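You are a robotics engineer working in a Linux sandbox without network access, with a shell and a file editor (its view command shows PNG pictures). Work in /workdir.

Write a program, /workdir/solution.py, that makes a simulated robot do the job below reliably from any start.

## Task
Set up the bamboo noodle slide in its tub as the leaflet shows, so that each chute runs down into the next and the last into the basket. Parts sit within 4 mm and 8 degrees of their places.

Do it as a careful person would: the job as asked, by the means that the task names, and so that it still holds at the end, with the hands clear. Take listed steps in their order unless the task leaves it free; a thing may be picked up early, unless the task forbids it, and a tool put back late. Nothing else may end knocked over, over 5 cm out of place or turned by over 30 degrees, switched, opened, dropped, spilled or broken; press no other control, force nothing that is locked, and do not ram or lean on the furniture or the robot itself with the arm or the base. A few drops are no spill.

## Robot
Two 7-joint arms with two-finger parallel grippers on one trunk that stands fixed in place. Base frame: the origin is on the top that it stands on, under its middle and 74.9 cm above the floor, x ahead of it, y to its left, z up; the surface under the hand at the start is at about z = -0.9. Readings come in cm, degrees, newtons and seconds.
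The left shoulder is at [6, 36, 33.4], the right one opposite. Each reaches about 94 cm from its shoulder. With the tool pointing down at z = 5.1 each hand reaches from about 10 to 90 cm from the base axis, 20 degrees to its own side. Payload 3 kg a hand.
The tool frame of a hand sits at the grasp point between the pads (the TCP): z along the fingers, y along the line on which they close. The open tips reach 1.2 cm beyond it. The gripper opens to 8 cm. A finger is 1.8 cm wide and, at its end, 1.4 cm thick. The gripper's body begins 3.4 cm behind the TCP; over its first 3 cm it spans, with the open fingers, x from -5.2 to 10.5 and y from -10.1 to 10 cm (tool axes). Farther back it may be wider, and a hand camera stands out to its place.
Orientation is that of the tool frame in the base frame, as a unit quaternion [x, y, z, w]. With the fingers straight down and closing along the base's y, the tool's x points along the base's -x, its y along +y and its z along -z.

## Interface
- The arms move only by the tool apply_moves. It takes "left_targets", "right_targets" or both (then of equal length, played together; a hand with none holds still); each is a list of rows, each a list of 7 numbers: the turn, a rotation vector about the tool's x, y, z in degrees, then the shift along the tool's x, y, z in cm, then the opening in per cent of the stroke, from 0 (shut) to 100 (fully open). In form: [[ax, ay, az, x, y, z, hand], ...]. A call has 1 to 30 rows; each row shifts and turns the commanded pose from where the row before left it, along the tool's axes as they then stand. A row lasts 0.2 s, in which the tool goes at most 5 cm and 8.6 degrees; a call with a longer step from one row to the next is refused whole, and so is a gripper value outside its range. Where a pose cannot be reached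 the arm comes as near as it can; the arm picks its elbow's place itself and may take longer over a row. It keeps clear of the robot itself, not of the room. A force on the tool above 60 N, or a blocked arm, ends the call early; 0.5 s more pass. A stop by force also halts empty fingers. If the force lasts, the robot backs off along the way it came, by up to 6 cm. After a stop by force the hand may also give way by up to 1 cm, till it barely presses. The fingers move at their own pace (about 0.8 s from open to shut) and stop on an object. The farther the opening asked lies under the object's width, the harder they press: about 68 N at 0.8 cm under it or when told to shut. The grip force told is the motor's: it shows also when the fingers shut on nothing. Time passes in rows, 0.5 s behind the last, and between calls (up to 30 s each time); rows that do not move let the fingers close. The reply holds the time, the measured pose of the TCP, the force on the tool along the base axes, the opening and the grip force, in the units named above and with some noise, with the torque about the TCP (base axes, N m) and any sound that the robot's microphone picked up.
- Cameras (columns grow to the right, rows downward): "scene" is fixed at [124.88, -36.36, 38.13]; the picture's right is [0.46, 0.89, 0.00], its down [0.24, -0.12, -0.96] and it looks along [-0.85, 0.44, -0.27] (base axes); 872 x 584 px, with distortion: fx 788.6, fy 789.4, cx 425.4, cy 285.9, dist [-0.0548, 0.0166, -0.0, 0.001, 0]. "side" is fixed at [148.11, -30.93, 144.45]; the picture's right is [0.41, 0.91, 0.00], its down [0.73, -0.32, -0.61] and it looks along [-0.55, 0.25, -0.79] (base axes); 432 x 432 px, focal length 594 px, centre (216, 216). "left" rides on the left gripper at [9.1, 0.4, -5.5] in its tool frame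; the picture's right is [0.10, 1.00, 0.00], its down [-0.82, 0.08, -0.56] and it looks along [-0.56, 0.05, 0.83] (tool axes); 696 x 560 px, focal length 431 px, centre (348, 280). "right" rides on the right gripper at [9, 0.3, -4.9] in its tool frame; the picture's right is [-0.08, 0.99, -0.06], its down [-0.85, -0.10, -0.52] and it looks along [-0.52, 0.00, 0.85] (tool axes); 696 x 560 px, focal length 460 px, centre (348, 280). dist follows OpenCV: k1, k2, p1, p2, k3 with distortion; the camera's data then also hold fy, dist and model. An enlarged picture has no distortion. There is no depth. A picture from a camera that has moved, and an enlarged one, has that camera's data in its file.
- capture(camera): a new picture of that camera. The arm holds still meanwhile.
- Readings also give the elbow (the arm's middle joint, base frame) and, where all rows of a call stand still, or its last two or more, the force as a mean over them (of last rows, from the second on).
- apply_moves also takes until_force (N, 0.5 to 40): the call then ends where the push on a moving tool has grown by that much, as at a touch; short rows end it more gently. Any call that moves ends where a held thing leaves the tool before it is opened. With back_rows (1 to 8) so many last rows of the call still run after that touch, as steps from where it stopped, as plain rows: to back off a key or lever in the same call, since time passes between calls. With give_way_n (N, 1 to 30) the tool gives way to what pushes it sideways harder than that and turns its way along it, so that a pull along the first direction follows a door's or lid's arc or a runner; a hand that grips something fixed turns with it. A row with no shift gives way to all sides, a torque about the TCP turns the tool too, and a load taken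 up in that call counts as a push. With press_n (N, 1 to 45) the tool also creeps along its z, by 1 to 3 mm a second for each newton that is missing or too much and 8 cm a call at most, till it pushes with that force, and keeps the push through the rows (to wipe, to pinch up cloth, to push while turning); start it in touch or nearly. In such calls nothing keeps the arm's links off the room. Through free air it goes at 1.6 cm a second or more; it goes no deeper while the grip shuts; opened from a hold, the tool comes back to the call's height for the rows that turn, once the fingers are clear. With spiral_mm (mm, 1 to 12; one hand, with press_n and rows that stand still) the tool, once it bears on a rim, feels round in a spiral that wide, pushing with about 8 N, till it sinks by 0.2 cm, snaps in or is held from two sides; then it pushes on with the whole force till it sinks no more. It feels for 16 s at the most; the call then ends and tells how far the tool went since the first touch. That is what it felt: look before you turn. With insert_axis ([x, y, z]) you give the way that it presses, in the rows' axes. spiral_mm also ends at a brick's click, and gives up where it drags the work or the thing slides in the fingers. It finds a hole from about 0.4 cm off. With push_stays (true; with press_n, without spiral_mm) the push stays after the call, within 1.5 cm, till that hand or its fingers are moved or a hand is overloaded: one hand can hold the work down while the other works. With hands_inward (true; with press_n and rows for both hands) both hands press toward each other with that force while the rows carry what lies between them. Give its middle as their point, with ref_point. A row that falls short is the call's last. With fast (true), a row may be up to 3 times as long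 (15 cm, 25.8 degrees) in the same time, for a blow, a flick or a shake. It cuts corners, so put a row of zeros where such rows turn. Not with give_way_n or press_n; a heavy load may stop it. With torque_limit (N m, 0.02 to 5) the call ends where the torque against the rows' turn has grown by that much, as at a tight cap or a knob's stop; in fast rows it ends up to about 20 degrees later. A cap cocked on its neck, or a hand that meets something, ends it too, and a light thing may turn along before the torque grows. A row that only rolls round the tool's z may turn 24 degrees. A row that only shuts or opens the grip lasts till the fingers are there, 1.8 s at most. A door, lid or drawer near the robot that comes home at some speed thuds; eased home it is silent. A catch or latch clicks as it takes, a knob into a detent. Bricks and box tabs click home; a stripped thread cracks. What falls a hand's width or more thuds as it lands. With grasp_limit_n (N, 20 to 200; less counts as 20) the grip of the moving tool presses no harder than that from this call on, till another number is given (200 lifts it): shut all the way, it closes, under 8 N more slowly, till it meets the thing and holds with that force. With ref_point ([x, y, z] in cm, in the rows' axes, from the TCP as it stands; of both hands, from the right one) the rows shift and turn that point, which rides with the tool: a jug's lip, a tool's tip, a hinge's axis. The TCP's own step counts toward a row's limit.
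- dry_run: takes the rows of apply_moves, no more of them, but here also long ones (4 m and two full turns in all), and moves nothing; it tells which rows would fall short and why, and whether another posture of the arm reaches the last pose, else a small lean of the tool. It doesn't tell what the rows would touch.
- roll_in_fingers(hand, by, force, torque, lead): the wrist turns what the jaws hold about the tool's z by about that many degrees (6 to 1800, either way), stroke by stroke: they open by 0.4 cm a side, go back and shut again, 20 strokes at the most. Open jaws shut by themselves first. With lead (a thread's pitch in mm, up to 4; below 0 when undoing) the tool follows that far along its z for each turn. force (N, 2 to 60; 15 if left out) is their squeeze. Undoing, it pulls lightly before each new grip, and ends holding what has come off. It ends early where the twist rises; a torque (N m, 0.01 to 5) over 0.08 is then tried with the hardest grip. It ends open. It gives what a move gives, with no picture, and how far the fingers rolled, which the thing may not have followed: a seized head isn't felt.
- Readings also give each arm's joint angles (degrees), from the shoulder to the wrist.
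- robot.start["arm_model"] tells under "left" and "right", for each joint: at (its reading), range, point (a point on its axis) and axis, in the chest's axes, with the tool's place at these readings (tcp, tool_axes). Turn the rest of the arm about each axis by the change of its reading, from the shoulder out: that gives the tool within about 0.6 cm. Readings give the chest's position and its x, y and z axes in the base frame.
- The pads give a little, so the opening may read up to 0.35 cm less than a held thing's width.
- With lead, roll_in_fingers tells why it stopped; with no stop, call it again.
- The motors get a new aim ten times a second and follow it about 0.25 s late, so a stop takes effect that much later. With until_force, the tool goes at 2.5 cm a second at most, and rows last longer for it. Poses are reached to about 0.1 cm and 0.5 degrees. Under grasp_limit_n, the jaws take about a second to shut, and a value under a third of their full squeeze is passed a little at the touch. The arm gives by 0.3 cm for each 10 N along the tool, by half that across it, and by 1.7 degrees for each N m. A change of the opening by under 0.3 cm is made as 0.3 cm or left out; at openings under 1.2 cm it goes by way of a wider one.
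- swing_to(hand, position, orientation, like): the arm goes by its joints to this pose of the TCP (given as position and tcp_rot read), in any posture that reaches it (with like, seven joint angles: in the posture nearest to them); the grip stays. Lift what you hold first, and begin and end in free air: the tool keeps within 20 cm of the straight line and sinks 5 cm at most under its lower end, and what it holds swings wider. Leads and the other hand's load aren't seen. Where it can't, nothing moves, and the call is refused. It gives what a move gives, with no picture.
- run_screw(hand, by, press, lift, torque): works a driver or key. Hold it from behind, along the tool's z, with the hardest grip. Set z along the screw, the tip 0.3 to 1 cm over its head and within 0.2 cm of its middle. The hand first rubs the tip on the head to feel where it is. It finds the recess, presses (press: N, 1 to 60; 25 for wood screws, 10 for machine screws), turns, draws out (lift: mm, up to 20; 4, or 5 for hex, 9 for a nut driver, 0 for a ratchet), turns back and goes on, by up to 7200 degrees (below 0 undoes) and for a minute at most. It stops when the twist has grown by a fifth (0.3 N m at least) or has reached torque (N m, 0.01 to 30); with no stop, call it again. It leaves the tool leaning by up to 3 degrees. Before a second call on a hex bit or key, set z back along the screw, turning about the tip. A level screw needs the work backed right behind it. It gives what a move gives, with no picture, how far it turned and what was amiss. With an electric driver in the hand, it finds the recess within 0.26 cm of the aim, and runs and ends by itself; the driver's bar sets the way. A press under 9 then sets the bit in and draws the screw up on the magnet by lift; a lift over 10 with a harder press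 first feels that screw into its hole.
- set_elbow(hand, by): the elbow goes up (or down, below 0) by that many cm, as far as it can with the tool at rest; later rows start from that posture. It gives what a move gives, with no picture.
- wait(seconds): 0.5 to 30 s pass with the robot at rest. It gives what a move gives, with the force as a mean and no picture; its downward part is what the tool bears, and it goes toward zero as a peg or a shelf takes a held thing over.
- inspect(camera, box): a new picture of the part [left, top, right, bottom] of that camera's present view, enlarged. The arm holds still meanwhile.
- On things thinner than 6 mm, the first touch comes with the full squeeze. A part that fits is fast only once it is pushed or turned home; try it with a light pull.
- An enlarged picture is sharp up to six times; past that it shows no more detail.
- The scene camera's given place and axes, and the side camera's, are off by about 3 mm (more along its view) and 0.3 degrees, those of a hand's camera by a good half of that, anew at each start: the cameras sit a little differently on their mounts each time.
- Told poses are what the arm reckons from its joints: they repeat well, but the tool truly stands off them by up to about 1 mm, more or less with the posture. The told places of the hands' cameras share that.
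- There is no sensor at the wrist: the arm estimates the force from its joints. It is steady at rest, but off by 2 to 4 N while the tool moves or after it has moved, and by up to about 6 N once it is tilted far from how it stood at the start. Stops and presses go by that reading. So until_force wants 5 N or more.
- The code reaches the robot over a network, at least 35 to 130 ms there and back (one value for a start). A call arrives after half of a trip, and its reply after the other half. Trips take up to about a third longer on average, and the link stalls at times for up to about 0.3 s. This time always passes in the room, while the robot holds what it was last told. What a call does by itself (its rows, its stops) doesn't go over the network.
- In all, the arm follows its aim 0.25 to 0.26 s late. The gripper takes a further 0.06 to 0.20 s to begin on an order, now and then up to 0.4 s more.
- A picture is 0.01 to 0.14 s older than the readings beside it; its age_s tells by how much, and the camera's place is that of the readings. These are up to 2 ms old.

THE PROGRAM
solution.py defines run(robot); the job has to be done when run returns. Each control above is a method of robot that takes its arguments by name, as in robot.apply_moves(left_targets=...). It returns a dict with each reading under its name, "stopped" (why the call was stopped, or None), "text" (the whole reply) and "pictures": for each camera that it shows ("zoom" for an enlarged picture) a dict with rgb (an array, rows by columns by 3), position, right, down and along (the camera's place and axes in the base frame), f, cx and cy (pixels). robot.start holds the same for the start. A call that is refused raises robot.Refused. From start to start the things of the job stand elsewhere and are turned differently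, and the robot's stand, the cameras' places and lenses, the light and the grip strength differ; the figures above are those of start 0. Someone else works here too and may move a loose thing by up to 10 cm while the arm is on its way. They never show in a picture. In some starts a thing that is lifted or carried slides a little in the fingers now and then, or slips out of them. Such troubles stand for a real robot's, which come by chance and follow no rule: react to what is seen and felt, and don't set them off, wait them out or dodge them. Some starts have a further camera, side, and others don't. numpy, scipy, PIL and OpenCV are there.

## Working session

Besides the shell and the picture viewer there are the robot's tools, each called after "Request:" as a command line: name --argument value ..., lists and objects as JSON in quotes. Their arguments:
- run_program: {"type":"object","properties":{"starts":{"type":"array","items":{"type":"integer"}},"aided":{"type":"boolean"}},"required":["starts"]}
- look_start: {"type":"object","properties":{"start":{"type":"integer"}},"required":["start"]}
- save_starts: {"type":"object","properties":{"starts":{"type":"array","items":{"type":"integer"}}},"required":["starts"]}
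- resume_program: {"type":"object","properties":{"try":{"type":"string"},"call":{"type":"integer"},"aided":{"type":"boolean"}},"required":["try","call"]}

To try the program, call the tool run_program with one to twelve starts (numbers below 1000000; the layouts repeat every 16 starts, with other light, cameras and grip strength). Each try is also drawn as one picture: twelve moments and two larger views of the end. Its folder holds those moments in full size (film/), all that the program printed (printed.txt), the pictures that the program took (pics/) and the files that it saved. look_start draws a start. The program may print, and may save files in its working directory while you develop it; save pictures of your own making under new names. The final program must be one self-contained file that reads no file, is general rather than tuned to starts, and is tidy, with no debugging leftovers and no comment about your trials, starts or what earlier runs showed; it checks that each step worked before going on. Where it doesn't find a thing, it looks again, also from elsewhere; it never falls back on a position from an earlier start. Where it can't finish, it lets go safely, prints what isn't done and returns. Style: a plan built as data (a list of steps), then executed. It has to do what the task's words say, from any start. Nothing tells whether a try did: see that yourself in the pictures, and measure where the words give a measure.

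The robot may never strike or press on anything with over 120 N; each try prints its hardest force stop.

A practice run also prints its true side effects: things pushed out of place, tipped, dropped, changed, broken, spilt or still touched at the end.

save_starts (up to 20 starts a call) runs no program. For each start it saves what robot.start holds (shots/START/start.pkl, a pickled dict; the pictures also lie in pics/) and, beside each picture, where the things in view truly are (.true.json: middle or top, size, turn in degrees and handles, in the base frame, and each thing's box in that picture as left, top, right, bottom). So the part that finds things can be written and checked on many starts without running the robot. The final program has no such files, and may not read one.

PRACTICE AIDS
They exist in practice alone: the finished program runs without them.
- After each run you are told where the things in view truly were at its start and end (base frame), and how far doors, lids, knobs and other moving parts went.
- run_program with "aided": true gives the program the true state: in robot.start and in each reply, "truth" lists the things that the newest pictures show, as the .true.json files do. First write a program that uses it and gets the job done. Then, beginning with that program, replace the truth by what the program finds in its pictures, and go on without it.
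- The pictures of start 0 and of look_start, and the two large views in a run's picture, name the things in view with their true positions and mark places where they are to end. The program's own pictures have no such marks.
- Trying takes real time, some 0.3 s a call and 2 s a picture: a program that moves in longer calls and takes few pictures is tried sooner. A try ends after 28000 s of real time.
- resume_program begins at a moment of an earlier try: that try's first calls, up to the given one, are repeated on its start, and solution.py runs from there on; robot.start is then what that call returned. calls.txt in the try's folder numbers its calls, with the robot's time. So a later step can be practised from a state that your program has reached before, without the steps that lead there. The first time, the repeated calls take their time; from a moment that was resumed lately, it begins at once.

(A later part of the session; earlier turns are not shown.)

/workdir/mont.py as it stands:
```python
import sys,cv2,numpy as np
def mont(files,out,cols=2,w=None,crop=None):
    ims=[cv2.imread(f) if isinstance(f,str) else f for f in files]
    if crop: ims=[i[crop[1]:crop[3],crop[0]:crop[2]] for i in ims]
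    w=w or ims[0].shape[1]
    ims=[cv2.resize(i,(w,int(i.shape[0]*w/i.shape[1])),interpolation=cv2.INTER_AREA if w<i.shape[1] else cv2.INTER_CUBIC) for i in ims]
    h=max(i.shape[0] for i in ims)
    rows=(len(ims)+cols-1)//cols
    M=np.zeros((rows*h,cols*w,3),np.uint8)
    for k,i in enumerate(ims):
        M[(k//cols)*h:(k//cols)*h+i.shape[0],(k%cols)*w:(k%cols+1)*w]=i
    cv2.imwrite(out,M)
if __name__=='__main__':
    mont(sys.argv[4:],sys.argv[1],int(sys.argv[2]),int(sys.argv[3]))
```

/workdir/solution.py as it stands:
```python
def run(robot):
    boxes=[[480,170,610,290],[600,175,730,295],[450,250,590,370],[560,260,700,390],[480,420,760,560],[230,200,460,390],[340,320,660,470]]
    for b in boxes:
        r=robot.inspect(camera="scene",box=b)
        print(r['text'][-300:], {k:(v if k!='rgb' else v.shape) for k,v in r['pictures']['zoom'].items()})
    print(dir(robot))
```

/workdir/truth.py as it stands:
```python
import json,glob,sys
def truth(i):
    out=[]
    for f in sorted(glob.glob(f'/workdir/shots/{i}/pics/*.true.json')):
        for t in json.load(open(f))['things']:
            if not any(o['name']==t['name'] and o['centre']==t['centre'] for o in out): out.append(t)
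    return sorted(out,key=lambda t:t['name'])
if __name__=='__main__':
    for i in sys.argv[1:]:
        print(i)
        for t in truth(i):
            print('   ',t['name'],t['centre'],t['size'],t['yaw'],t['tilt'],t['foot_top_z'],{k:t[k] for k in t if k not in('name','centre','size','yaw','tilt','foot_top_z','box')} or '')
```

View /workdir/tmp/m.png

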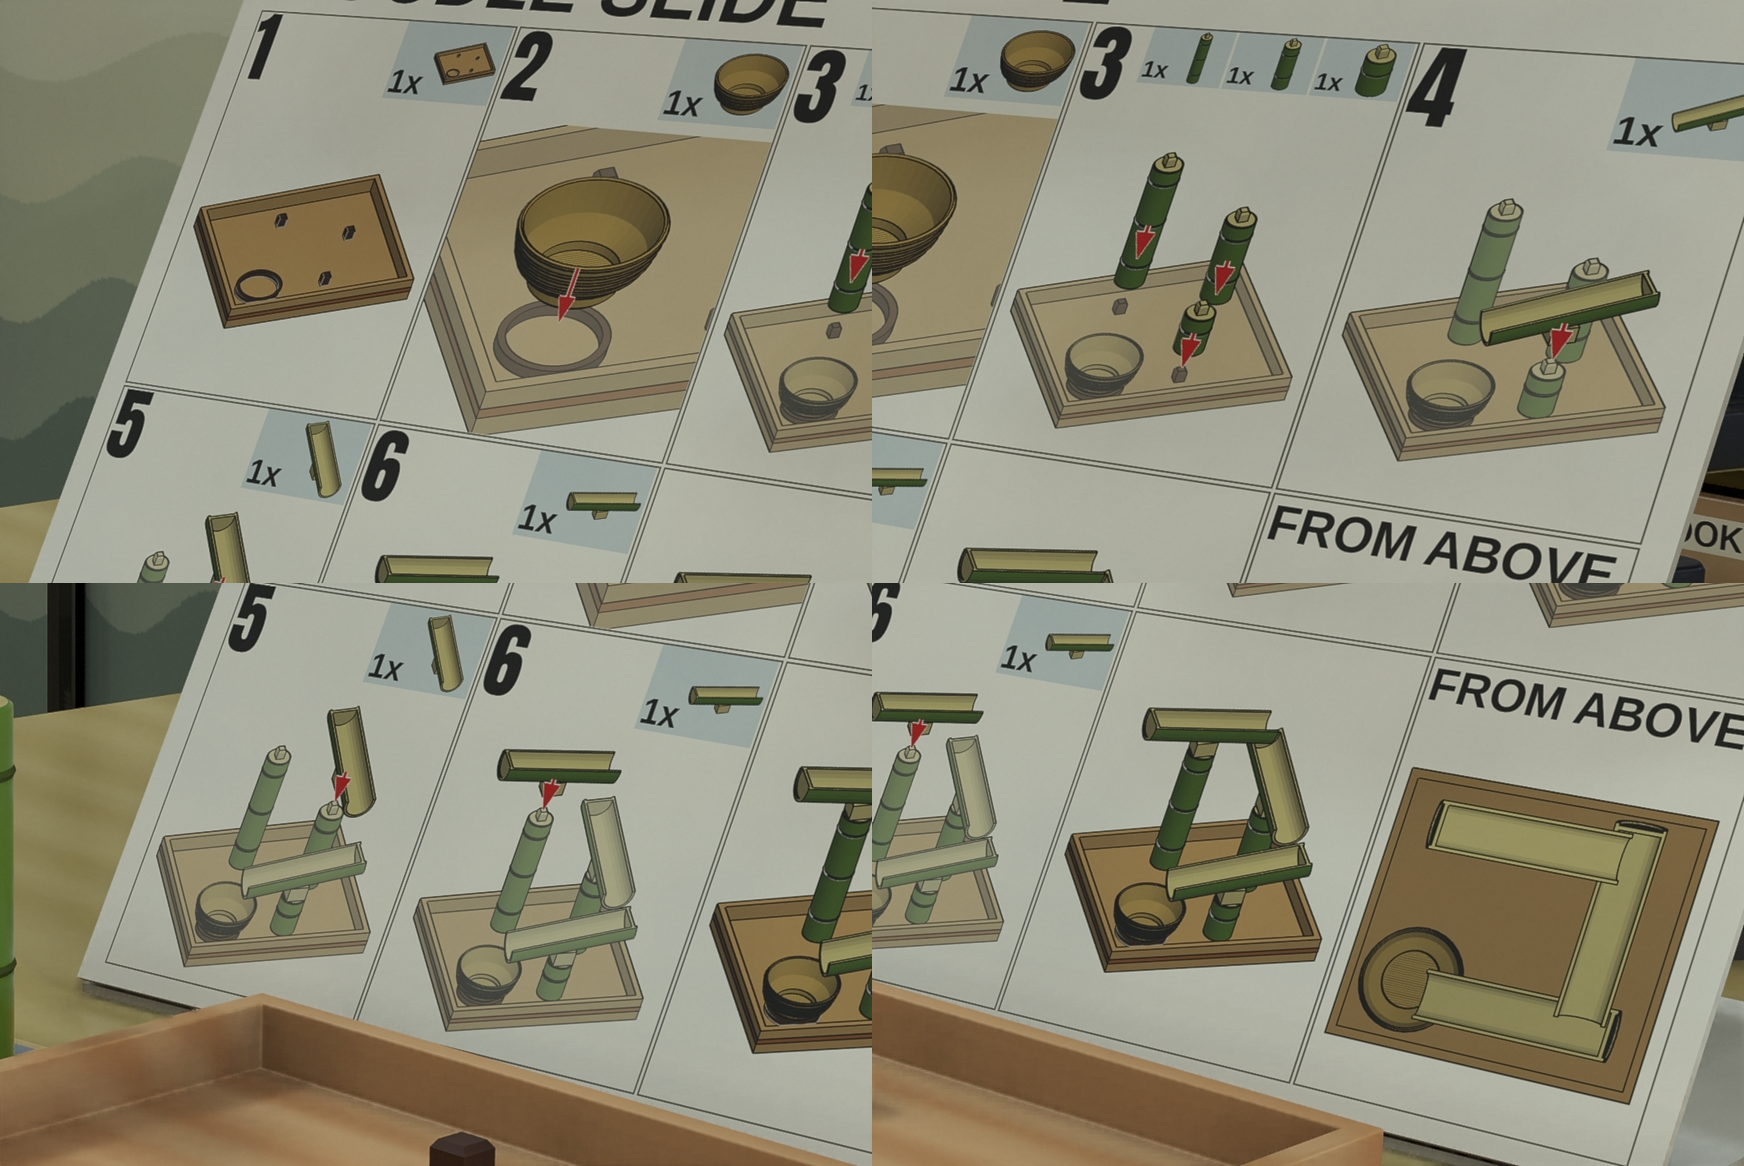

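View /workdir/tmp/m2.png

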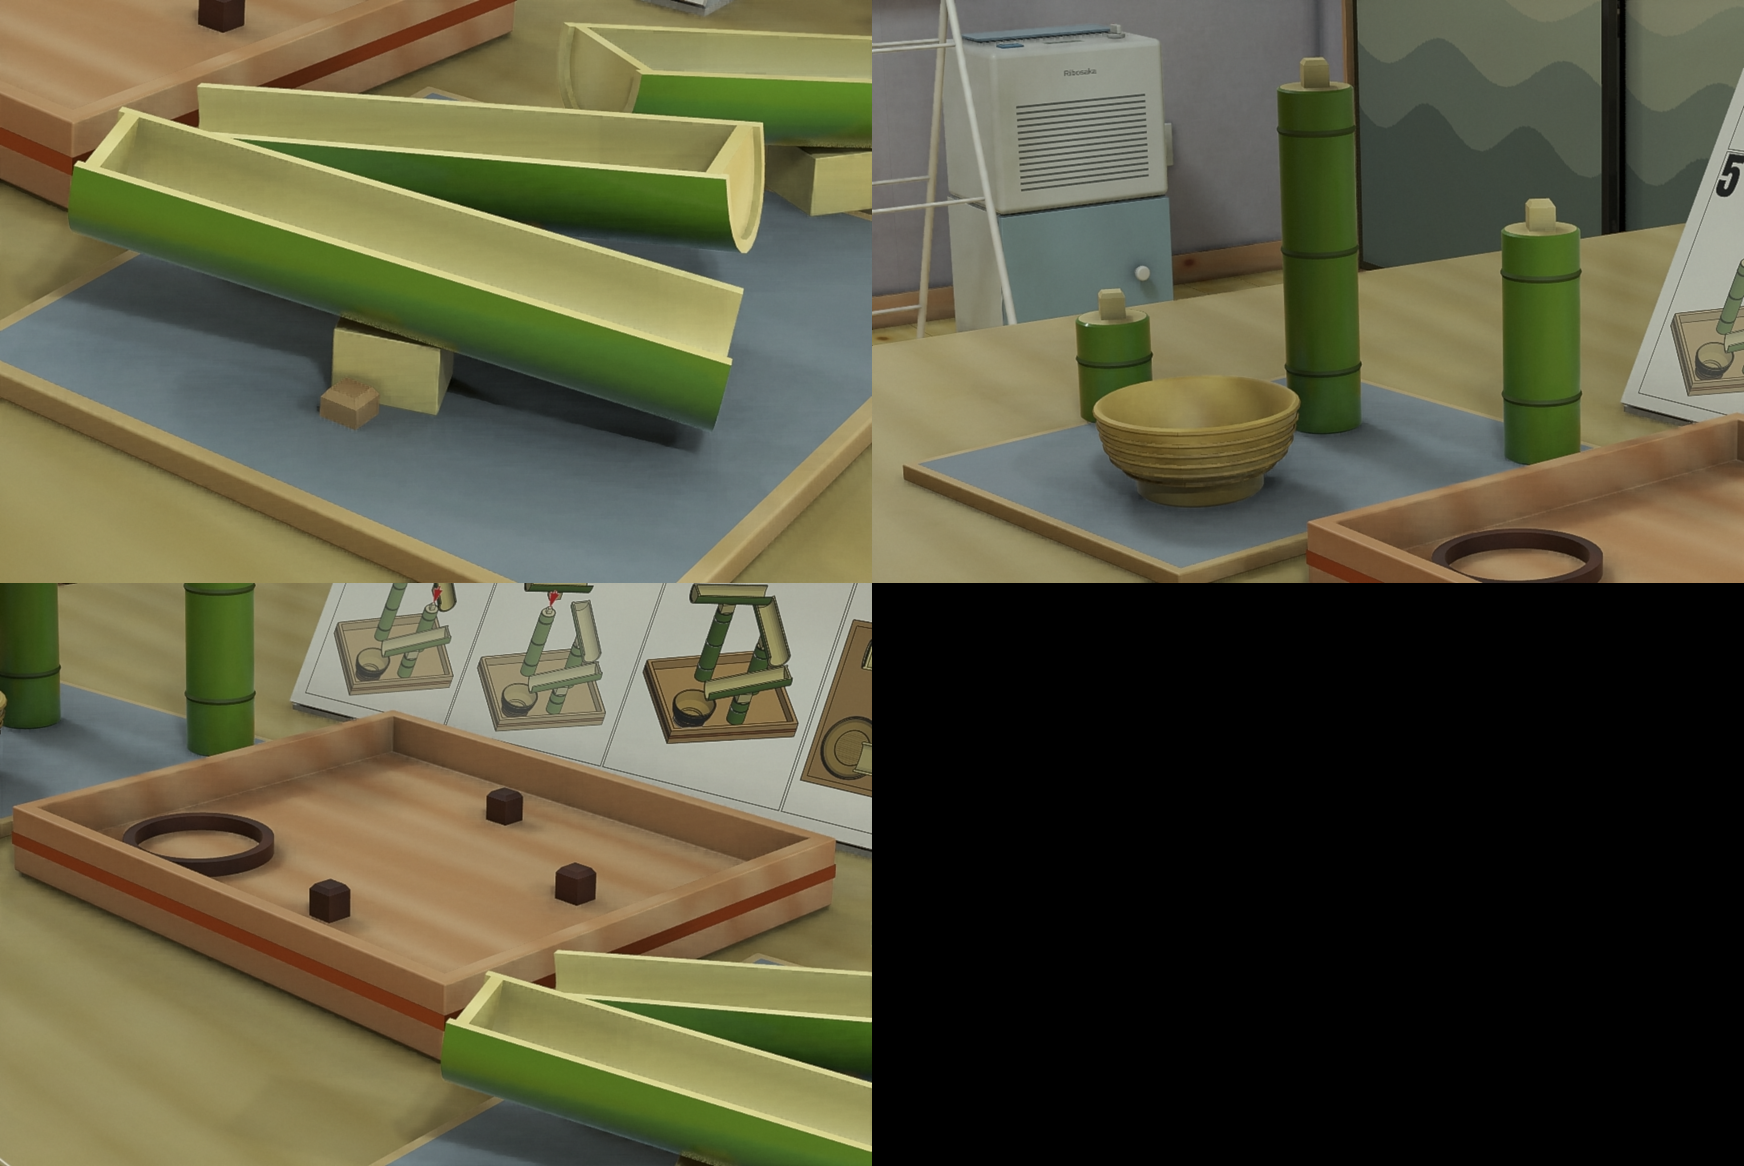

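View /workdir/runs/004_start16/film.png

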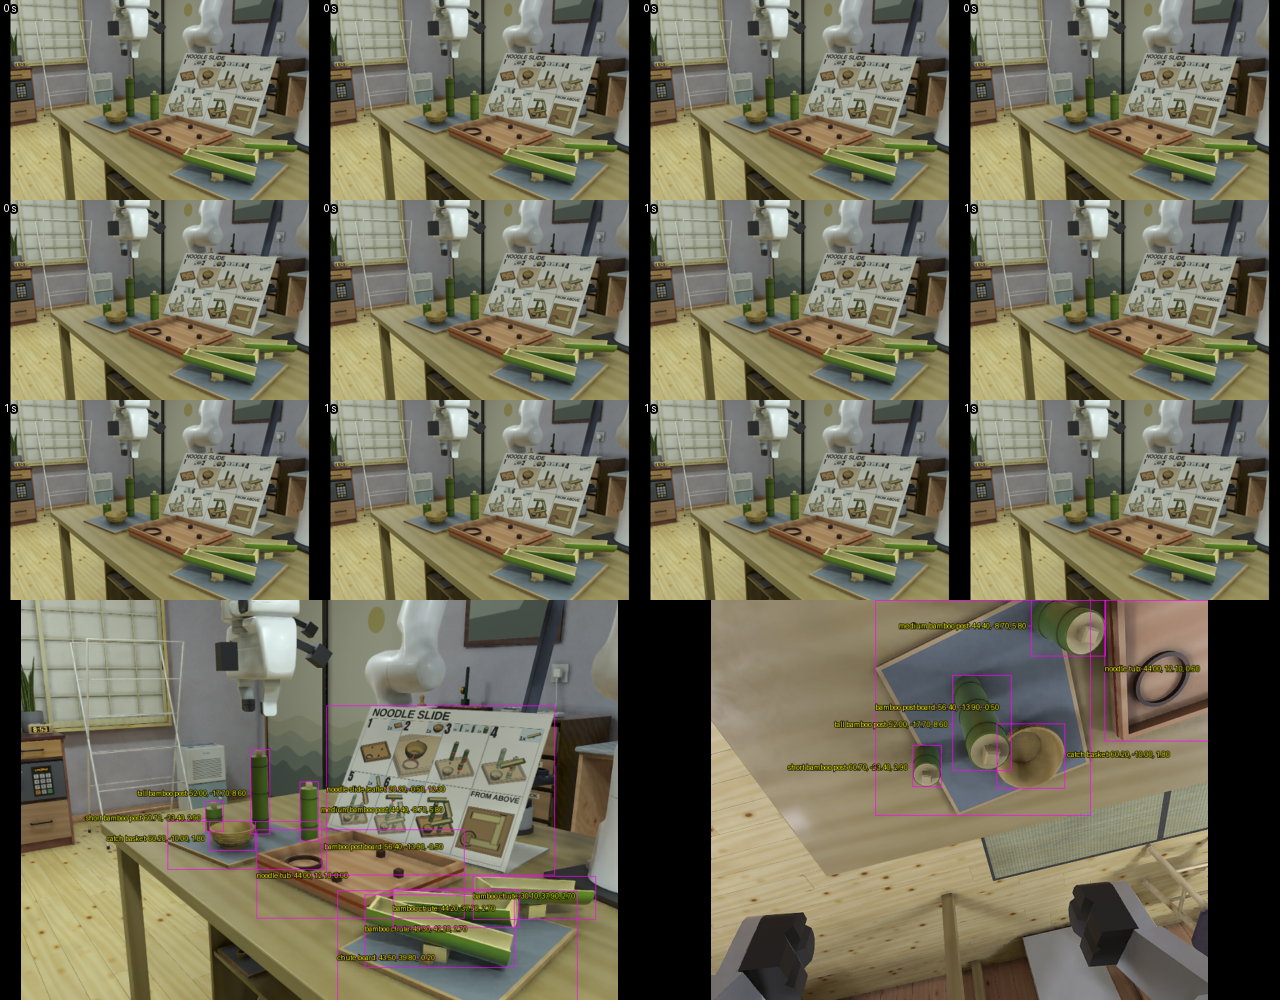

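```bash
cd /workdir; cat > leaf.py <<'E'
import pickle,cv2,numpy as np
from truth import truth
from mont import mont
ims=[]
for L in range(16):
    leaf=None
    for s in (L,L+16,L+32):
        for t in truth(s):
            if 'leaflet' in t['name']: leaf=t
    best=None
    if leaf is None: print('none',L); leaf=dict(centre=[21,5,13],yaw=90,foot_top_z=[0,26])
    for s in (L,L+16):
        p=pickle.load(open(f'shots/{s}/start.pkl','rb'))['pictures']['scene']
        sc=p['position'][1]>0
        if best is None or sc>best[0]: best=(sc,p)
    p=best[1]
    a=np.radians(leaf['yaw']); u=np.array([np.cos(a),np.sin(a),0]); n=np.array([np.sin(a),-np.cos(a),0]); c=np.array(leaf['centre'])
    P=[c-21*u-9.3*n+[0,0,13],c+21*u-9.3*n+[0,0,13],c+21*u+9.3*n-[0,0,13],c-21*u+9.3*n-[0,0,13]]
    q=(np.array(P)-p['position'])@np.array([p['right'],p['down'],p['along']]).T
    uv=q[:,:2]/q[:,2:]*p['f']+[p['cx'],p['cy']]
    H=cv2.getPerspectiveTransform(uv.astype('f4'),np.float32([[0,0],[400,0],[400,300],[0,300]]))
    ims.append(cv2.warpPerspective(p['rgb'][...,::-1],H,(400,300),flags=cv2.INTER_CUBIC))
mont(ims,'tmp/m.png',4)
E
python3 leaf.py
mkdir -p dev; cat > dev/base0.py <<'E'
import numpy as np, cv2, time, pickle
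from scipy.spatial.transform import Rotation as Rot
def pose(R=None,p=(0,0,0)):
    T=np.eye(4)
    if R is not None: T[:3,:3]=R
    T[:3,3]=p; return T
def inv(T): return pose(T[:3,:3].T,-T[:3,:3].T@T[:3,3])
def rot(ax,deg): return Rot.from_euler(ax,deg,degrees=True).as_matrix()
DOWN=np.diag([-1.,1,-1])
class Arm:
    def __init__(s,robot,h):
        s.r=robot; s.h=h; s.last=robot.start; s.T=s.read(robot.start); s.open=100
        p=robot.start['pictures'][h]
        s.cam=inv(s.T)@pose(np.array([p['right'],p['down'],p['along']]).T,p['position'])
    def read(s,r): return pose(Rot.from_quat(r[s.h+'_tcp_rot']).as_matrix(),r[s.h+'_position'])
    def rows(s,A,B,v=4,w=7):
        d=inv(A)@B; rv=Rot.from_matrix(d[:3,:3]).as_rotvec()
        n=int(max(1,np.ceil(np.linalg.norm(d[:3,3])/v),np.ceil(np.degrees(np.linalg.norm(rv))/w)))
        out=[];P=np.eye(4)
        for k in range(1,n+1):
            Q=pose(Rot.from_rotvec(rv*k/n).as_matrix(),d[:3,3]*k/n); e=inv(P)@Q; P=Q
            out.append([float(x) for x in [*np.degrees(Rot.from_matrix(e[:3,:3]).as_rotvec()),*e[:3,3],s.open]])
        return out
    def go(s,*Ts,v=4,w=7,**kw):
        rows=[];A=s.T
        for B in Ts: rows+=s.rows(A,B,v,w); A=B
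        for i in range(0,len(rows),30):
            t=time.time()
            r=s.r.apply_moves(**{s.h+'_targets':rows[i:i+30]},**kw)
            s.last=r; s.T=s.read(r)
            print('moved',s.h,len(rows),'%.1fs'%(time.time()-t),r['t'],r['stopped'],list(r['pictures']),np.round(s.T[:3,3]-A[:3,3],2),np.round(np.degrees(Rot.from_matrix(A[:3,:3].T@s.T[:3,:3]).as_rotvec()),2),r[s.h+'_joint angles'])
            if r['stopped']: break
        return r
    def lookpose(s,target,dist,yaw,tilt=0):
        R=rot('z',yaw)@DOWN@rot('y',tilt)
        C=R@s.cam[:3,:3]
        return pose(R,np.array(target)-dist*C[:,2]-R@s.cam[:3,3])
    def zoom(s,P,z):
        q=(inv(s.T@s.cam)@[*P,1])[:3]; f=s.r.start['pictures'][s.h]['f']
        u,v=q[:2]/q[2]*f+[348,280]; a,b=348/z,280/z
        u=np.clip(u,a,696-a); v=np.clip(v,b,560-b)
        return s.r.inspect(camera=s.h,box=[int(u-a),int(v-b),int(u+a),int(v+b)])
E
cat dev/base0.py > solution.py; cat >> solution.py <<'E'
def run(robot):
    L=Arm(robot,'left'); R=Arm(robot,'right')
    R.go(pose(DOWN,[45,-40,35]))
    print(R.last['text'])
    tub=[50.3,1.4,1.5]
    for yaw,tilt,d in [(0,30,40),(0,0,38),(-90,0,38),(-90,25,38),(60,0,38)]:
        L.go(L.lookpose(tub,d,yaw,tilt)); t=time.time(); r=robot.capture(camera='left'); print(time.time()-t)
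    print(r['text'])
    c=[63.4,35.3,3.7]
    for yaw,tilt,d in [(-12,30,28),(-12,-15,28),(-102,0,28),(78,0,28),(150,0,28)]:
        if yaw==78: L.go(L.lookpose(c,d,0,tilt))
        L.go(L.lookpose(c,d,yaw,tilt)); r=L.zoom(c,1.7)
    print(r['text'])
    c=[36.8,31.8,1.8]
    for yaw,tilt,d in [(170,-20,28),(170,25,28)]:
        L.go(L.lookpose(c,d,yaw,tilt)); r=L.zoom(c,1.7); L.zoom(c,4)
    r=robot.dry_run(left_targets=L.rows(L.T,pose(DOWN,[23,47,2]),400,400)); print(r)
E
```

```text
none 6
none 7
none 12
```

View /workdir/tmp/m.png

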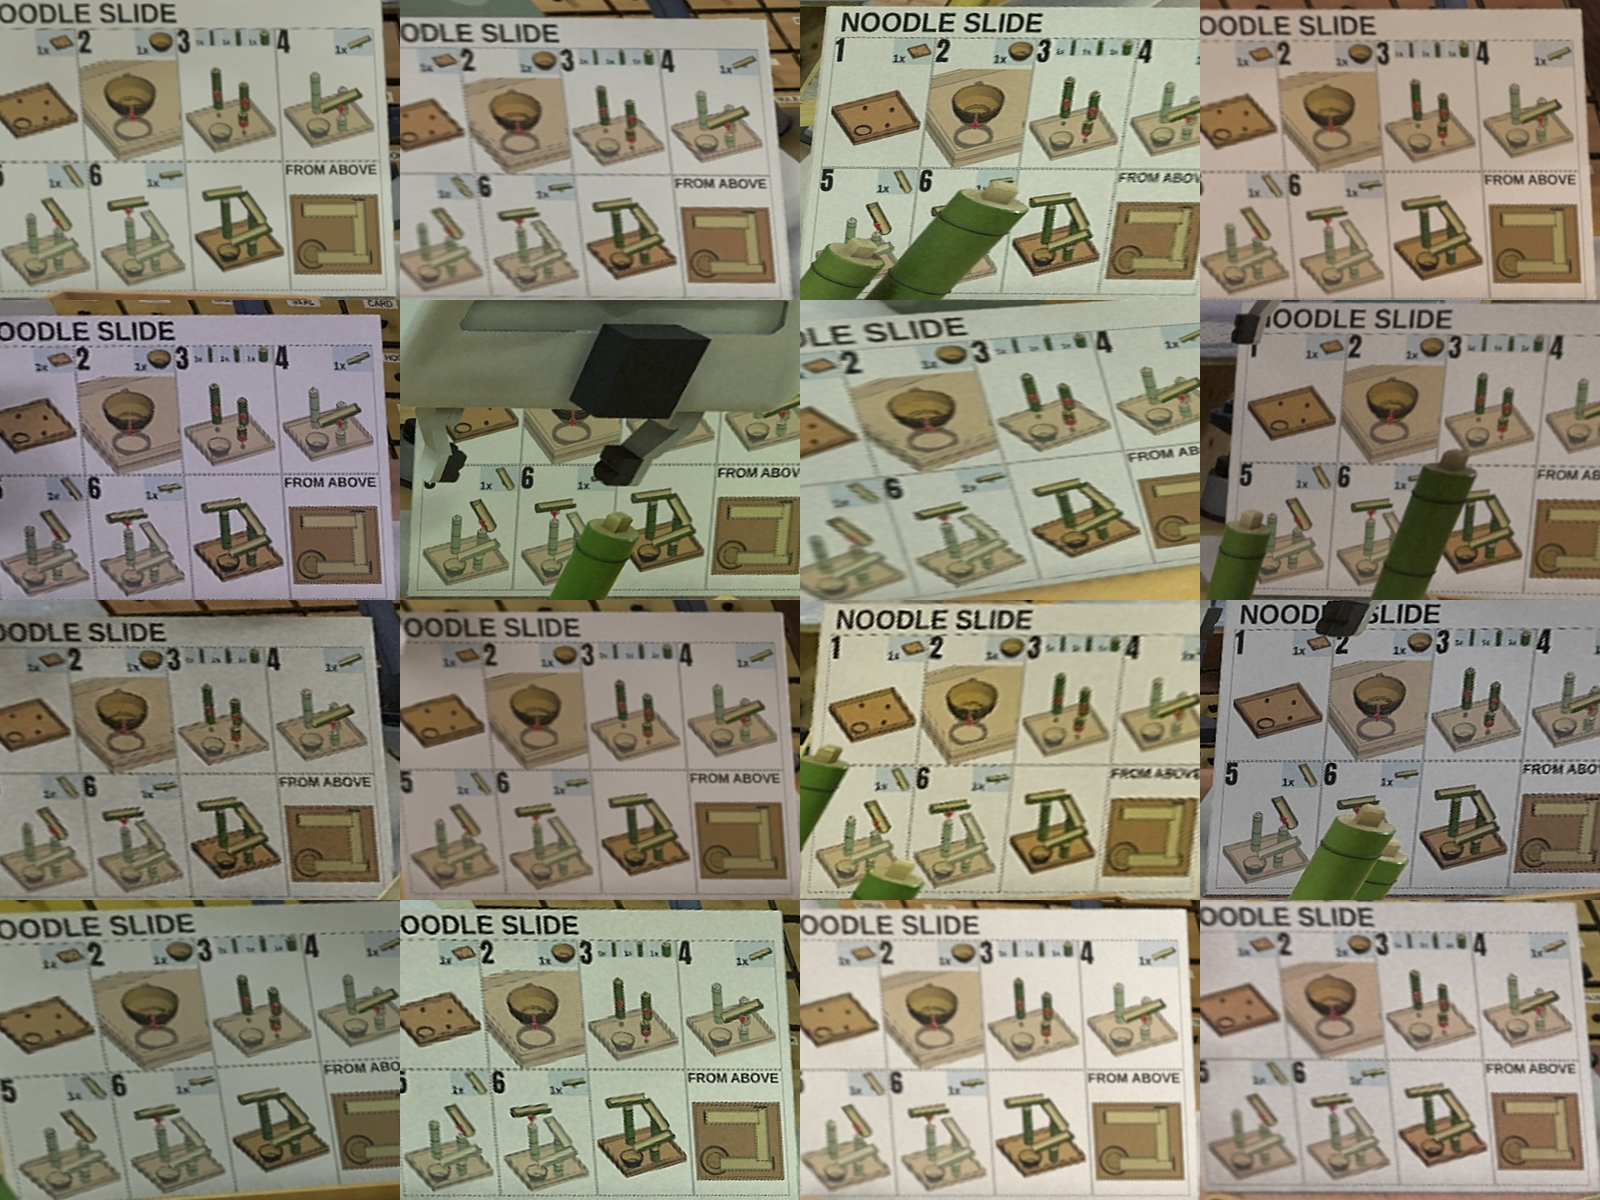

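Request:
run_program --starts '[14]'

```text
start 14: the program ran to its end; ended at 40 s after 29 calls; force stops 0; side effects: noodle slide leaflet is still touched; picture: runs/005_start14/film.png
truly, at the start (base frame, cm): noodle tub middle [50.3, 1.4, 1.5], turned 83.0 degrees; catch basket middle [57.5, -20.1, 2.7], turned 34.0 degrees; short bamboo post middle [61.4, -38.5, 3.9], turned 71.0 degrees; bamboo chute middle [63.4, 35.3, 3.7], turned 78.0 degrees; medium bamboo post middle [43.5, -23.3, 6.9], turned -100.0 degrees; bamboo chute middle [53.6, 33.6, 3.7], turned 104.0 degrees; tall bamboo post middle [48.0, -32.5, 10.0], turned 159.0 degrees; bamboo chute middle [36.8, 31.8, 1.8], turned 99.0 degrees; noodle slide leaflet middle [21.6, 3.4, 13.1], turned 98.0 degrees; bamboo post board middle [53.2, -27.4, 0.2], turned 79.0 degrees
truly, at the end (base frame, cm): noodle tub middle [50.3, 1.4, 1.5], turned 83.0 degrees; catch basket middle [57.5, -20.1, 2.7], turned 34.0 degrees; short bamboo post middle [61.4, -38.5, 3.9], turned 71.0 degrees; bamboo chute middle [63.4, 35.3, 3.7], turned 78.0 degrees; medium bamboo post middle [43.5, -23.3, 6.9], turned -100.0 degrees; bamboo chute middle [53.6, 33.6, 3.7], turned 104.0 degrees; tall bamboo post middle [48.0, -32.5, 10.0], turned 159.0 degrees; bamboo chute middle [36.8, 31.8, 1.8], turned 99.0 degrees; chute board middle [53.6, 33.7, 0.6], turned 104.0 degrees; bamboo post board middle [53.2, -27.4, 0.2], turned 79.0 degrees; noodle slide leaflet middle [11.4, 3.5, 16.2], turned 103.0 degrees
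-0.3, 64.0, -5.4]
right_elbow: [-1.59, -35.4, 65.2]
right joints allow a turn about the tool's z of: [180.0, -260.0]
chest position: [-0.02, 0.0, 33.41]
chest axes: [[1.0, 0.0, 0.0], [0.0, 1.0, 0.0], [0.0, 0.0, 1.0]]
moved left 5 1.2s 2.8 None [] [ 0.01 -0.05  0.04] [-0.14  0.16  0.08] [29.7, 19.0, 4.2, 92.2, 14.9, 94.4, 31.6]
0.5969541072845459
moved left 5 1.1s 4.6 None [] [ 0.    0.01 -0.09] [ 0.23 -0.46 -0.34] [38.0, -10.2, 12.5, 140.6, 2.7, 49.1, 48.9]
0.5662059783935547
moved left 13 2.3s 8.0 None [] [ 0.08 -0.03 -0.04] [0.32 0.16 0.32] [33.2, -7.3, -8.8, 137.3, -1.4, 50.2, -64.9]
0.9086644649505615
moved left 4 1.1s 9.6 None [] [ 0.03 -0.    0.06] [-0.09  0.   -0.35] [40.8, 9.2, 1.8, 109.2, -18.7, 79.7, -40.7]
0.5182037353515625
moved left 22 3.2s 14.7 None [] [-0.13 -0.03  0.01] [ 0.11 -0.2  -0.  ] [58.0, 14.3, -6.3, 109.7, 1.6, 56.0, 111.0]
1.0975873470306396
taken
moved left 13 2.2s 18.1 None [] [ 0.27  0.02 -0.17] [0.27 0.26 0.44] [17.4, 32.3, -18.0, 87.2, 3.5, 91.6, -13.6]
moved left 7 1.5s 20.3 None [] [-0.02 -0.05  0.05] [-0.38  0.03  0.32] [19.0, -6.1, -21.0, 157.0, 4.1, 14.1, -18.3]
moved left 13 2.1s 23.7 None [] [ 0.06 -0.   -0.07] [ 0.47 -0.21  0.09] [15.8, 17.4, -24.8, 116.6, 9.7, 48.4, -116.6]
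moved left 15 2.4s 27.5 None [] [ 0.02 -0.04 -0.11] [-0.23 -0.46 -0.34] [30.3, -0.2, -28.4, 139.2, -0.5, 40.5, 2.6]
moved left 12 2.3s 30.5 None [] [-0.04  0.03  0.02] [-0.07  0.09  0.02] [40.4, 14.9, -31.7, 121.0, 10.8, 46.8, 80.1]
moved left 11 2.2s 34.2 None [] [-0.03  0.07  0.05] [-0.52  0.26  0.13] [61.8, 67.4, -83.0, 96.3, 68.5, 81.5, 118.5]
1.70 times; it has an f, cx and cy of its own
moved left 6 1.9s 36.7 stopped in row 4 (left hand): the arm was blocked (upper arm on something outside); the commanded pose is now the measured one [] [13.36  1.04  5.31] [ 2.73 14.11 13.08] [69.9, 93.0, -101.4, 107.2, 84.4, 104.9, 118.5]
moved left 7 2.7s 39.6 stopped in row 7 (left hand): the arm was blocked (upper arm on something outside); the commanded pose is now the measured one [] [ 7.97 -0.14 -0.14] [-1.4  -8.66  3.32] [108.6, 91.9, -102.1, 157.8, 94.1, 88.8, 117.5]
{'stopped': None, 'text': 'left hand would fall short: row 1 (row 1: joint 4 at its end (1 is at the shoulder); short by 9.4 cm and 48.0 degrees; another posture of the arm reaches the last pose)', 'left hand would fall short': 'row 1 (row 1: joint 4 at its end (1 is at the shoulder); short by 9.4 cm and 48.0 degrees; another posture of the arm reaches the last pose)', 'pictures': {}}
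```

```bash
cd /workdir; head -30 runs/005_start14/printed.txt; ls runs/005_start14/pics/*.png | xargs -n1 basename | tr '\n' ' '; P=runs/005_start14/pics; python3 mont.py tmp/m.png 3 640 $(ls $P/*left.png | tail -5)  $(ls $P/*zoom.png | head -4)
```

```text
moved right 2 0.8s 1.0 None [] [ 0.01 -0.08 -0.05] [-0.11  0.11  0.23] [-5.0, -28.2, -0.8, 144.3, -0.3, 64.0, -5.4]
t: 1.0
left_position: [48.45, -1.55, 34.57]
left_tcp_rot: [-0.001, 1.0, 0.0, 0.0]
left_ft_force: [0.0, 0.0, -0.1]
left_ft_torque: [-0.01, 0.05, 0.05]
left_gripper_width: 7.99
left_gripper_force: 0.1
left_joint angles: [35.9, 2.7, 5.7, 113.1, -0.3, 64.2, 41.8]
left_elbow: [13.39, 29.69, 64.6]
right_position: [45.01, -40.08, 34.95]
right_tcp_rot: [0.002, 1.0, 0.001, -0.001]
right_ft_force: [0.0, 0.4, 1.1]
right_ft_torque: [0.06, -0.02, 0.02]
right_gripper_width: 7.99
right_gripper_force: 0.1
right_joint angles: [-5.0, -28.2, -0.8, 144.3, -0.3, 64.0, -5.4]
right_elbow: [-1.59, -35.4, 65.2]
right joints allow a turn about the tool's z of: [180.0, -260.0]
chest position: [-0.02, 0.0, 33.41]
chest axes: [[1.0, 0.0, 0.0], [0.0, 1.0, 0.0], [0.0, 0.0, 1.0]]
moved left 5 1.2s 2.8 None [] [ 0.01 -0.05  0.04] [-0.14  0.16  0.08] [29.7, 19.0, 4.2, 92.2, 14.9, 94.4, 31.6]
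0.5969541072845459
moved left 5 1.1s 4.6 None [] [ 0.    0.01 -0.09] [ 0.23 -0.46 -0.34] [38.0, -10.2, 12.5, 140.6, 2.7, 49.1, 48.9]
0.5662059783935547
moved left 13 2.3s 8.0 None [] [ 0.08 -0.03 -0.04] [0.32 0.16 0.32] [33.2, -7.3, -8.8, 137.3, -1.4, 50.2, -64.9]
0.9086644649505615
moved left 4 1.1s 9.6 None [] [ 0.03 -0.    0.06] [-0.09  0.   -0.35] [40.8, 9.2, 1.8, 109.2, -18.7, 79.7, -40.7]
0.5182037353515625
moved left 22 3.2s 14.7 None [] [-0.13 -0.03  0.01] [ 0.11 -0.2  -0.  ] [58.0, 14.3, -6.3, 109.7, 1.6, 56.0, 111.0]
000_left.png 000_right.png 000_scene.png 000_side.png 003_left.png 005_left.png 008_left.png 010_left.png 013_left.png 015_zoom.png 018_zoom.png 020_zoom.png 024_zoom.png 027_zoom.png 029_zoom.png 030_zoom.png 033_zoom.png 034_zoom.png 
```

View /workdir/tmp/m.png

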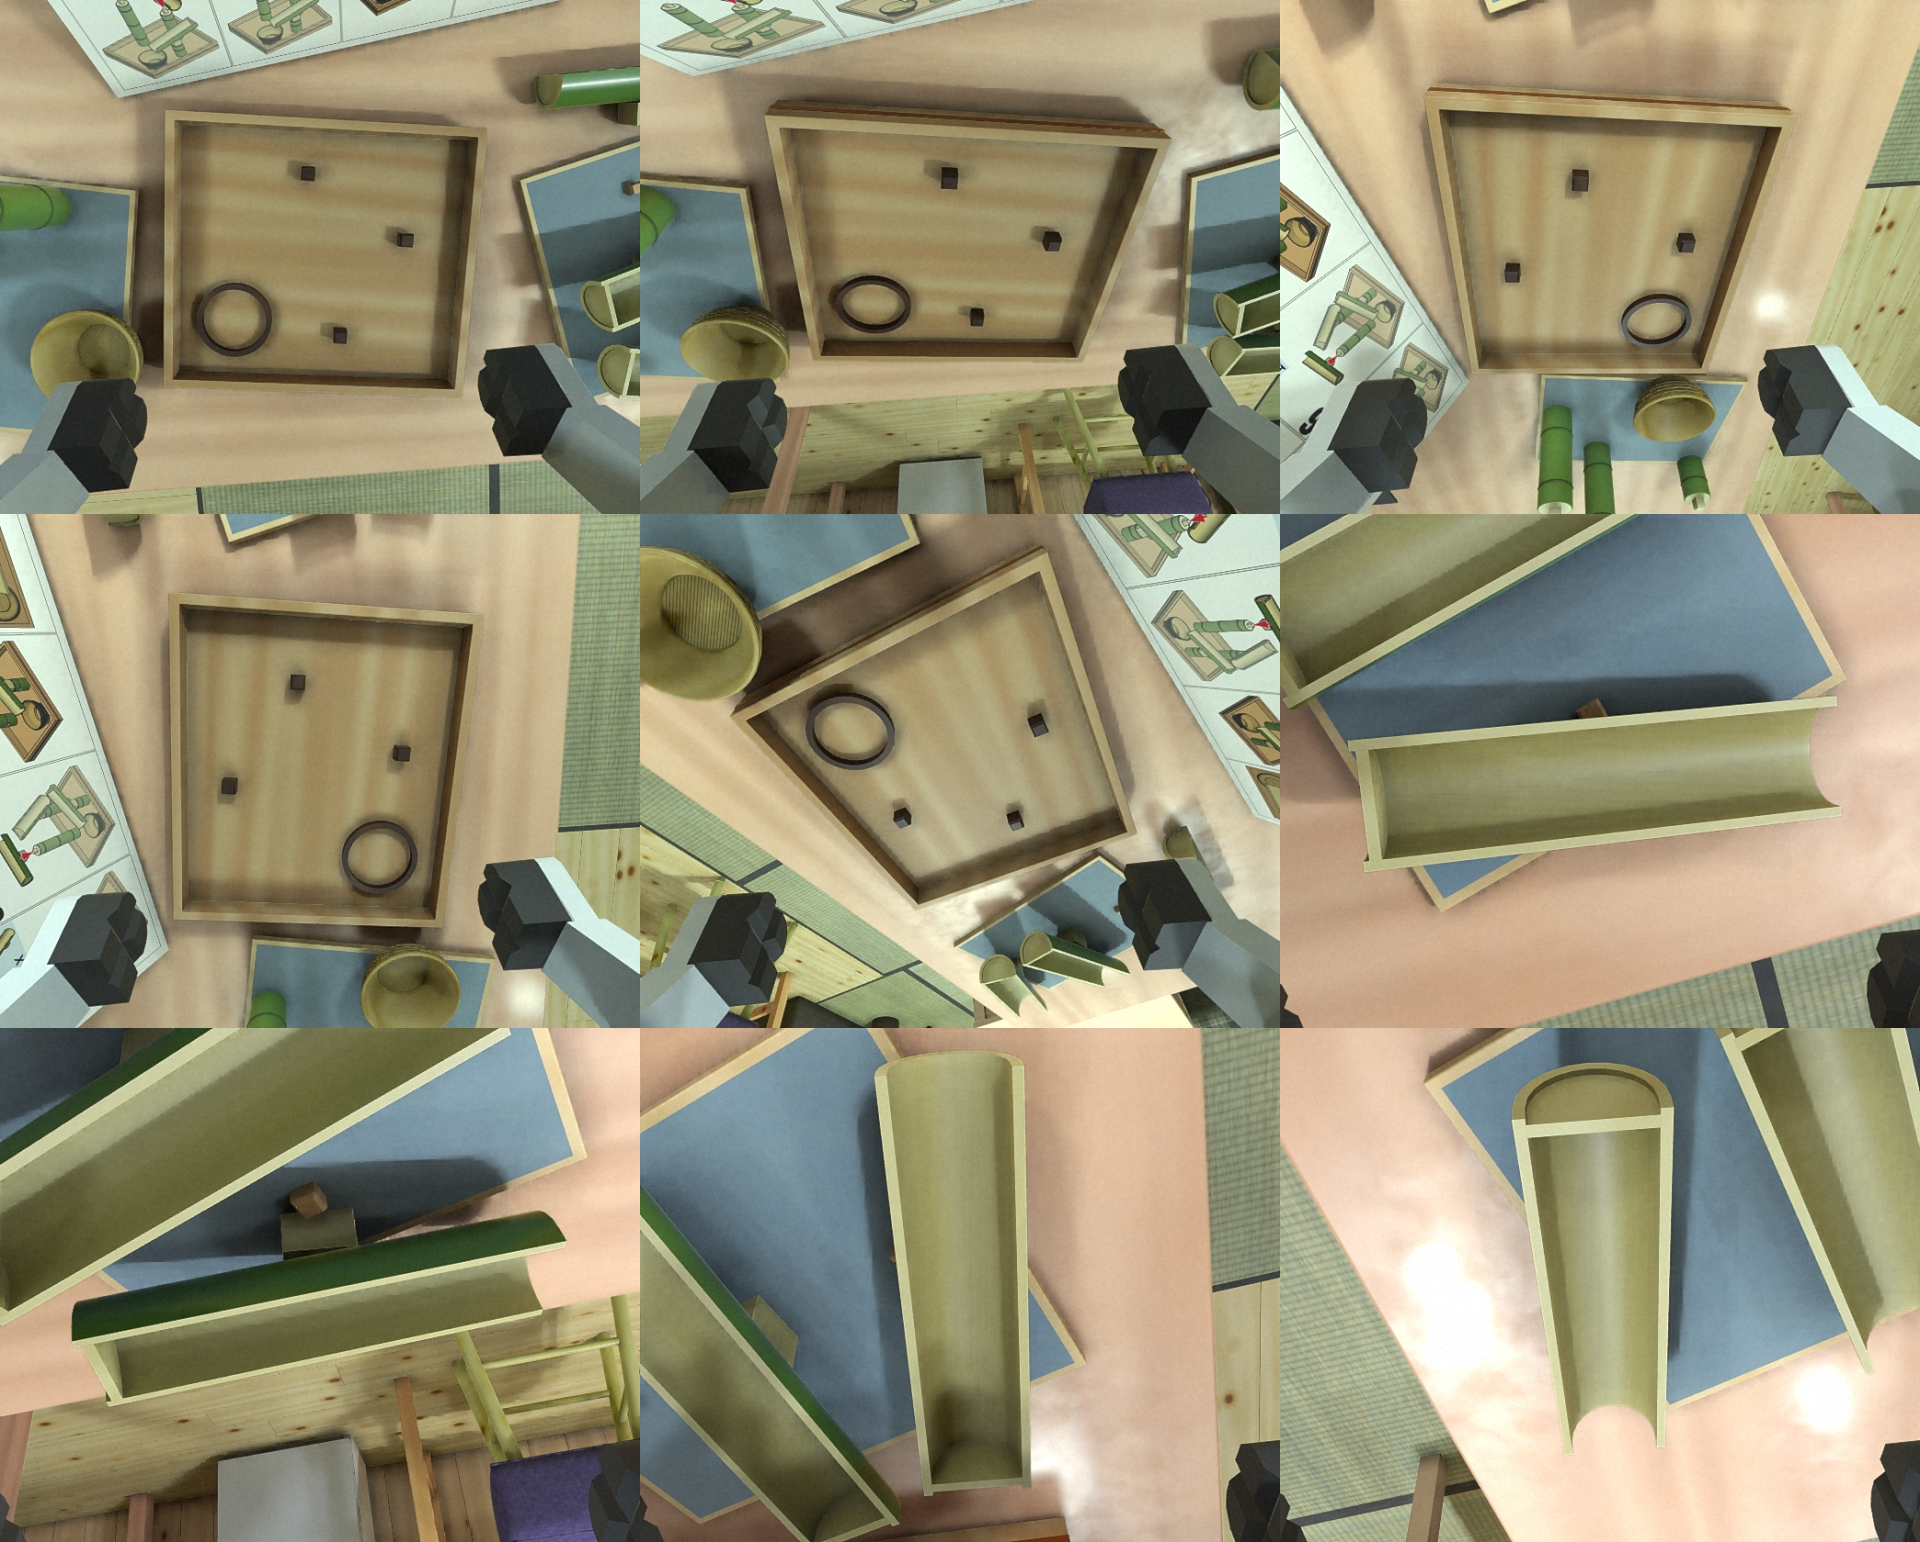

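```bash
cd /workdir; sed -i "s/            print('moved'/            if r['stopped']: print('moved'/" dev/base0.py; cat dev/base0.py > solution.py; cat >> solution.py <<'E'
def szoom(robot,P,z):
    p=robot.start['pictures']['scene']
    q=(np.array(P)-p['position'])@np.array([p['right'],p['down'],p['along']]).T
    u,v=q[:2]/q[2]*p['f']+[p['cx'],p['cy']]; a,b=436/z,292/z
    u=np.clip(u,a,872-a); v=np.clip(v,b,584-b)
    return robot.inspect(camera='scene',box=[int(u-a),int(v-b),int(u+a),int(v+b)])
def run(robot):
    L=Arm(robot,'left'); R=Arm(robot,'right'); log=[]
    def keep(n,r): log.append((n,r,R.T.copy(),L.T.copy()))
    L.go(pose(DOWN,[45,40,35]))
    tub=[51,8.3,1.3]
    for yaw,tilt,d in [(0,25,42),(90,0,42),(-50,0,42)]:
        R.go(R.lookpose(tub,d,yaw,tilt)); keep('tub',R.zoom(tub,1.5))
    for n,c,d,z in [('basket',[59.5,-19.6,2.6],38,4),('medium',[49.1,-21.3,7],38,4),('tall',[48.1,-12.4,10],38,3)]:
        for yaw,tilt in [(0,28),(-60,-5),(90,-5),(160,-5)]:
            if yaw==0: R.go(R.lookpose(c,d+3,60,10))
            R.go(R.lookpose(c,d,yaw,tilt)); keep(n,R.zoom(c,z))
    c=[70,-36.1,1.5]
    R.go(pose(rot('z',100)@DOWN,[60,-40,30]))
    for yaw,tilt,d in [(35,-15,24),(125,25,24),(200,-10,24)]:
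        R.go(R.lookpose(c,d,yaw,tilt)); keep('short',R.zoom(c,3))
    R.go(pose(rot('z',100)@DOWN,[60,-40,30]))
    for yaw in (135,90,45,0,-45):
        R.go(pose(rot('z',yaw)@DOWN,[56,3,23])); keep('hand',szoom(robot,[56,3,30],3))
    R.open=0; R.go(R.T); keep('hand',szoom(robot,[56,3,26],6));R.go(pose(rot('z',-45)@DOWN,[56,3,23]));keep('self',robot.capture(camera='right'))
    R.open=45; R.go(R.T); keep('hand',szoom(robot,[56,3,26],6));keep('self',robot.capture(camera='right'))
    R.go(pose(rot('z',45)@DOWN,[56,3,23]));keep('hand',szoom(robot,[56,3,26],6))
    for n,c in [('basket',[59.5,-19.6,2.6]),('medium',[49.1,-21.3,7]),('tall',[48.1,-12.4,10]),('short',[70,-36.1,1.5]),('tub',tub)]:
        keep(n,szoom(robot,c,{'tall':3.2,'tub':3,'medium':4.5}.get(n,6)))
    pickle.dump(log,open('log.pkl','wb'))
    R.go(pose(DOWN,[50,-35,40]))
    rng=np.random.default_rng(0); K=[]
    for A,sg in ((R,-1),(L,1)):
        yaw=0
        for i in range(40):
            p=[rng.uniform(42,66),sg*rng.uniform(-5,50),rng.uniform(28,42)]
            az=np.degrees(np.arctan2(p[1]-sg*36,p[0]-6))
            yaw=np.clip(az-sg*45+rng.uniform(-120,120),yaw-150,yaw+150)
            T=pose(rot('z',yaw)@DOWN@rot('y',rng.uniform(-10,40)*(i%2)),p)
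            T0=A.T.copy(); q0=A.last[A.h+'_joint angles']; t0=A.last['t']
            r=A.go(T,v=[4.8,2.5][i%3==0],w=8.4); 
            if i%5==4: 
                r2=robot.wait(seconds=2); print(np.round(np.array(r2[A.h+'_joint angles'])-r[A.h+'_joint angles'],1),np.round(A.read(r2)[:3,3]-T[:3,3],2),np.round(A.T[:3,3]-T[:3,3],2))
            K.append((A.h,T0,T,A.T.copy(),q0,r[A.h+'_joint angles'],[4.8,2.5][i%3==0],r['t']-t0))
        A.go(pose(DOWN,[45,sg*45,38]))
    pickle.dump((robot.start['arm_model'],K),open('kin.pkl','wb'))
E
python3 - <<'E'
import pickle
for s in range(0,16,3):
    d=pickle.load(open(f'/workdir/shots/{s}/start.pkl','rb')); print(d['left_joint angles'],d['right_joint angles'],d['arm_model']['right']['range'][6],d['chest position'])
E
```

```text
[16.5, 9.8, 4.6, 111.6, -0.9, 58.7, 21.4] [4.3, -5.2, 2.3, 123.2, 0.3, 62.0, 6.5] [-209.0, 119.0] [0.0, -0.02, 33.4]
[13.2, -5.0, 4.6, 133.9, 0.5, 51.1, 17.4] [10.4, -1.9, 5.6, 126.0, 0.2, 55.9, 15.8] [-209.0, 119.0] [-0.0, 0.0, 33.4]
[7.3, -8.3, 7.3, 124.6, 1.2, 63.6, 14.1] [0.7, 20.0, -0.7, 105.4, 0.3, 54.6, -0.2] [-209.0, 119.0] [0.0, 0.01, 33.4]
[37.7, 18.7, 3.1, 95.3, -1.1, 66.0, 41.1] [-8.9, -31.4, 0.7, 150.6, 0.4, 60.7, -8.4] [-209.0, 119.0] [0.01, 0.0, 33.4]
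[9.1, 1.0, 5.0, 119.0, -0.1, 60.0, 14.1] [4.2, 2.1, 5.2, 120.0, -0.2, 57.9, 9.5] [-209.0, 119.0] [0.01, -0.0, 33.39]
[13.0, 10.2, 3.1, 101.0, -0.6, 68.9, 16.2] [-0.4, -21.7, 4.8, 137.1, 1.9, 64.5, 3.2] [-209.0, 119.0] [-0.0, -0.01, 33.42]
```

```bash
cd /workdir; sed -i 's/(200,-10,24)/(185,-10,24)/; s/\[(35,-15,24),(125,25,24)/[(35,-8,26),(125,25,24)/' solution.py
```

```text
(no output)
```

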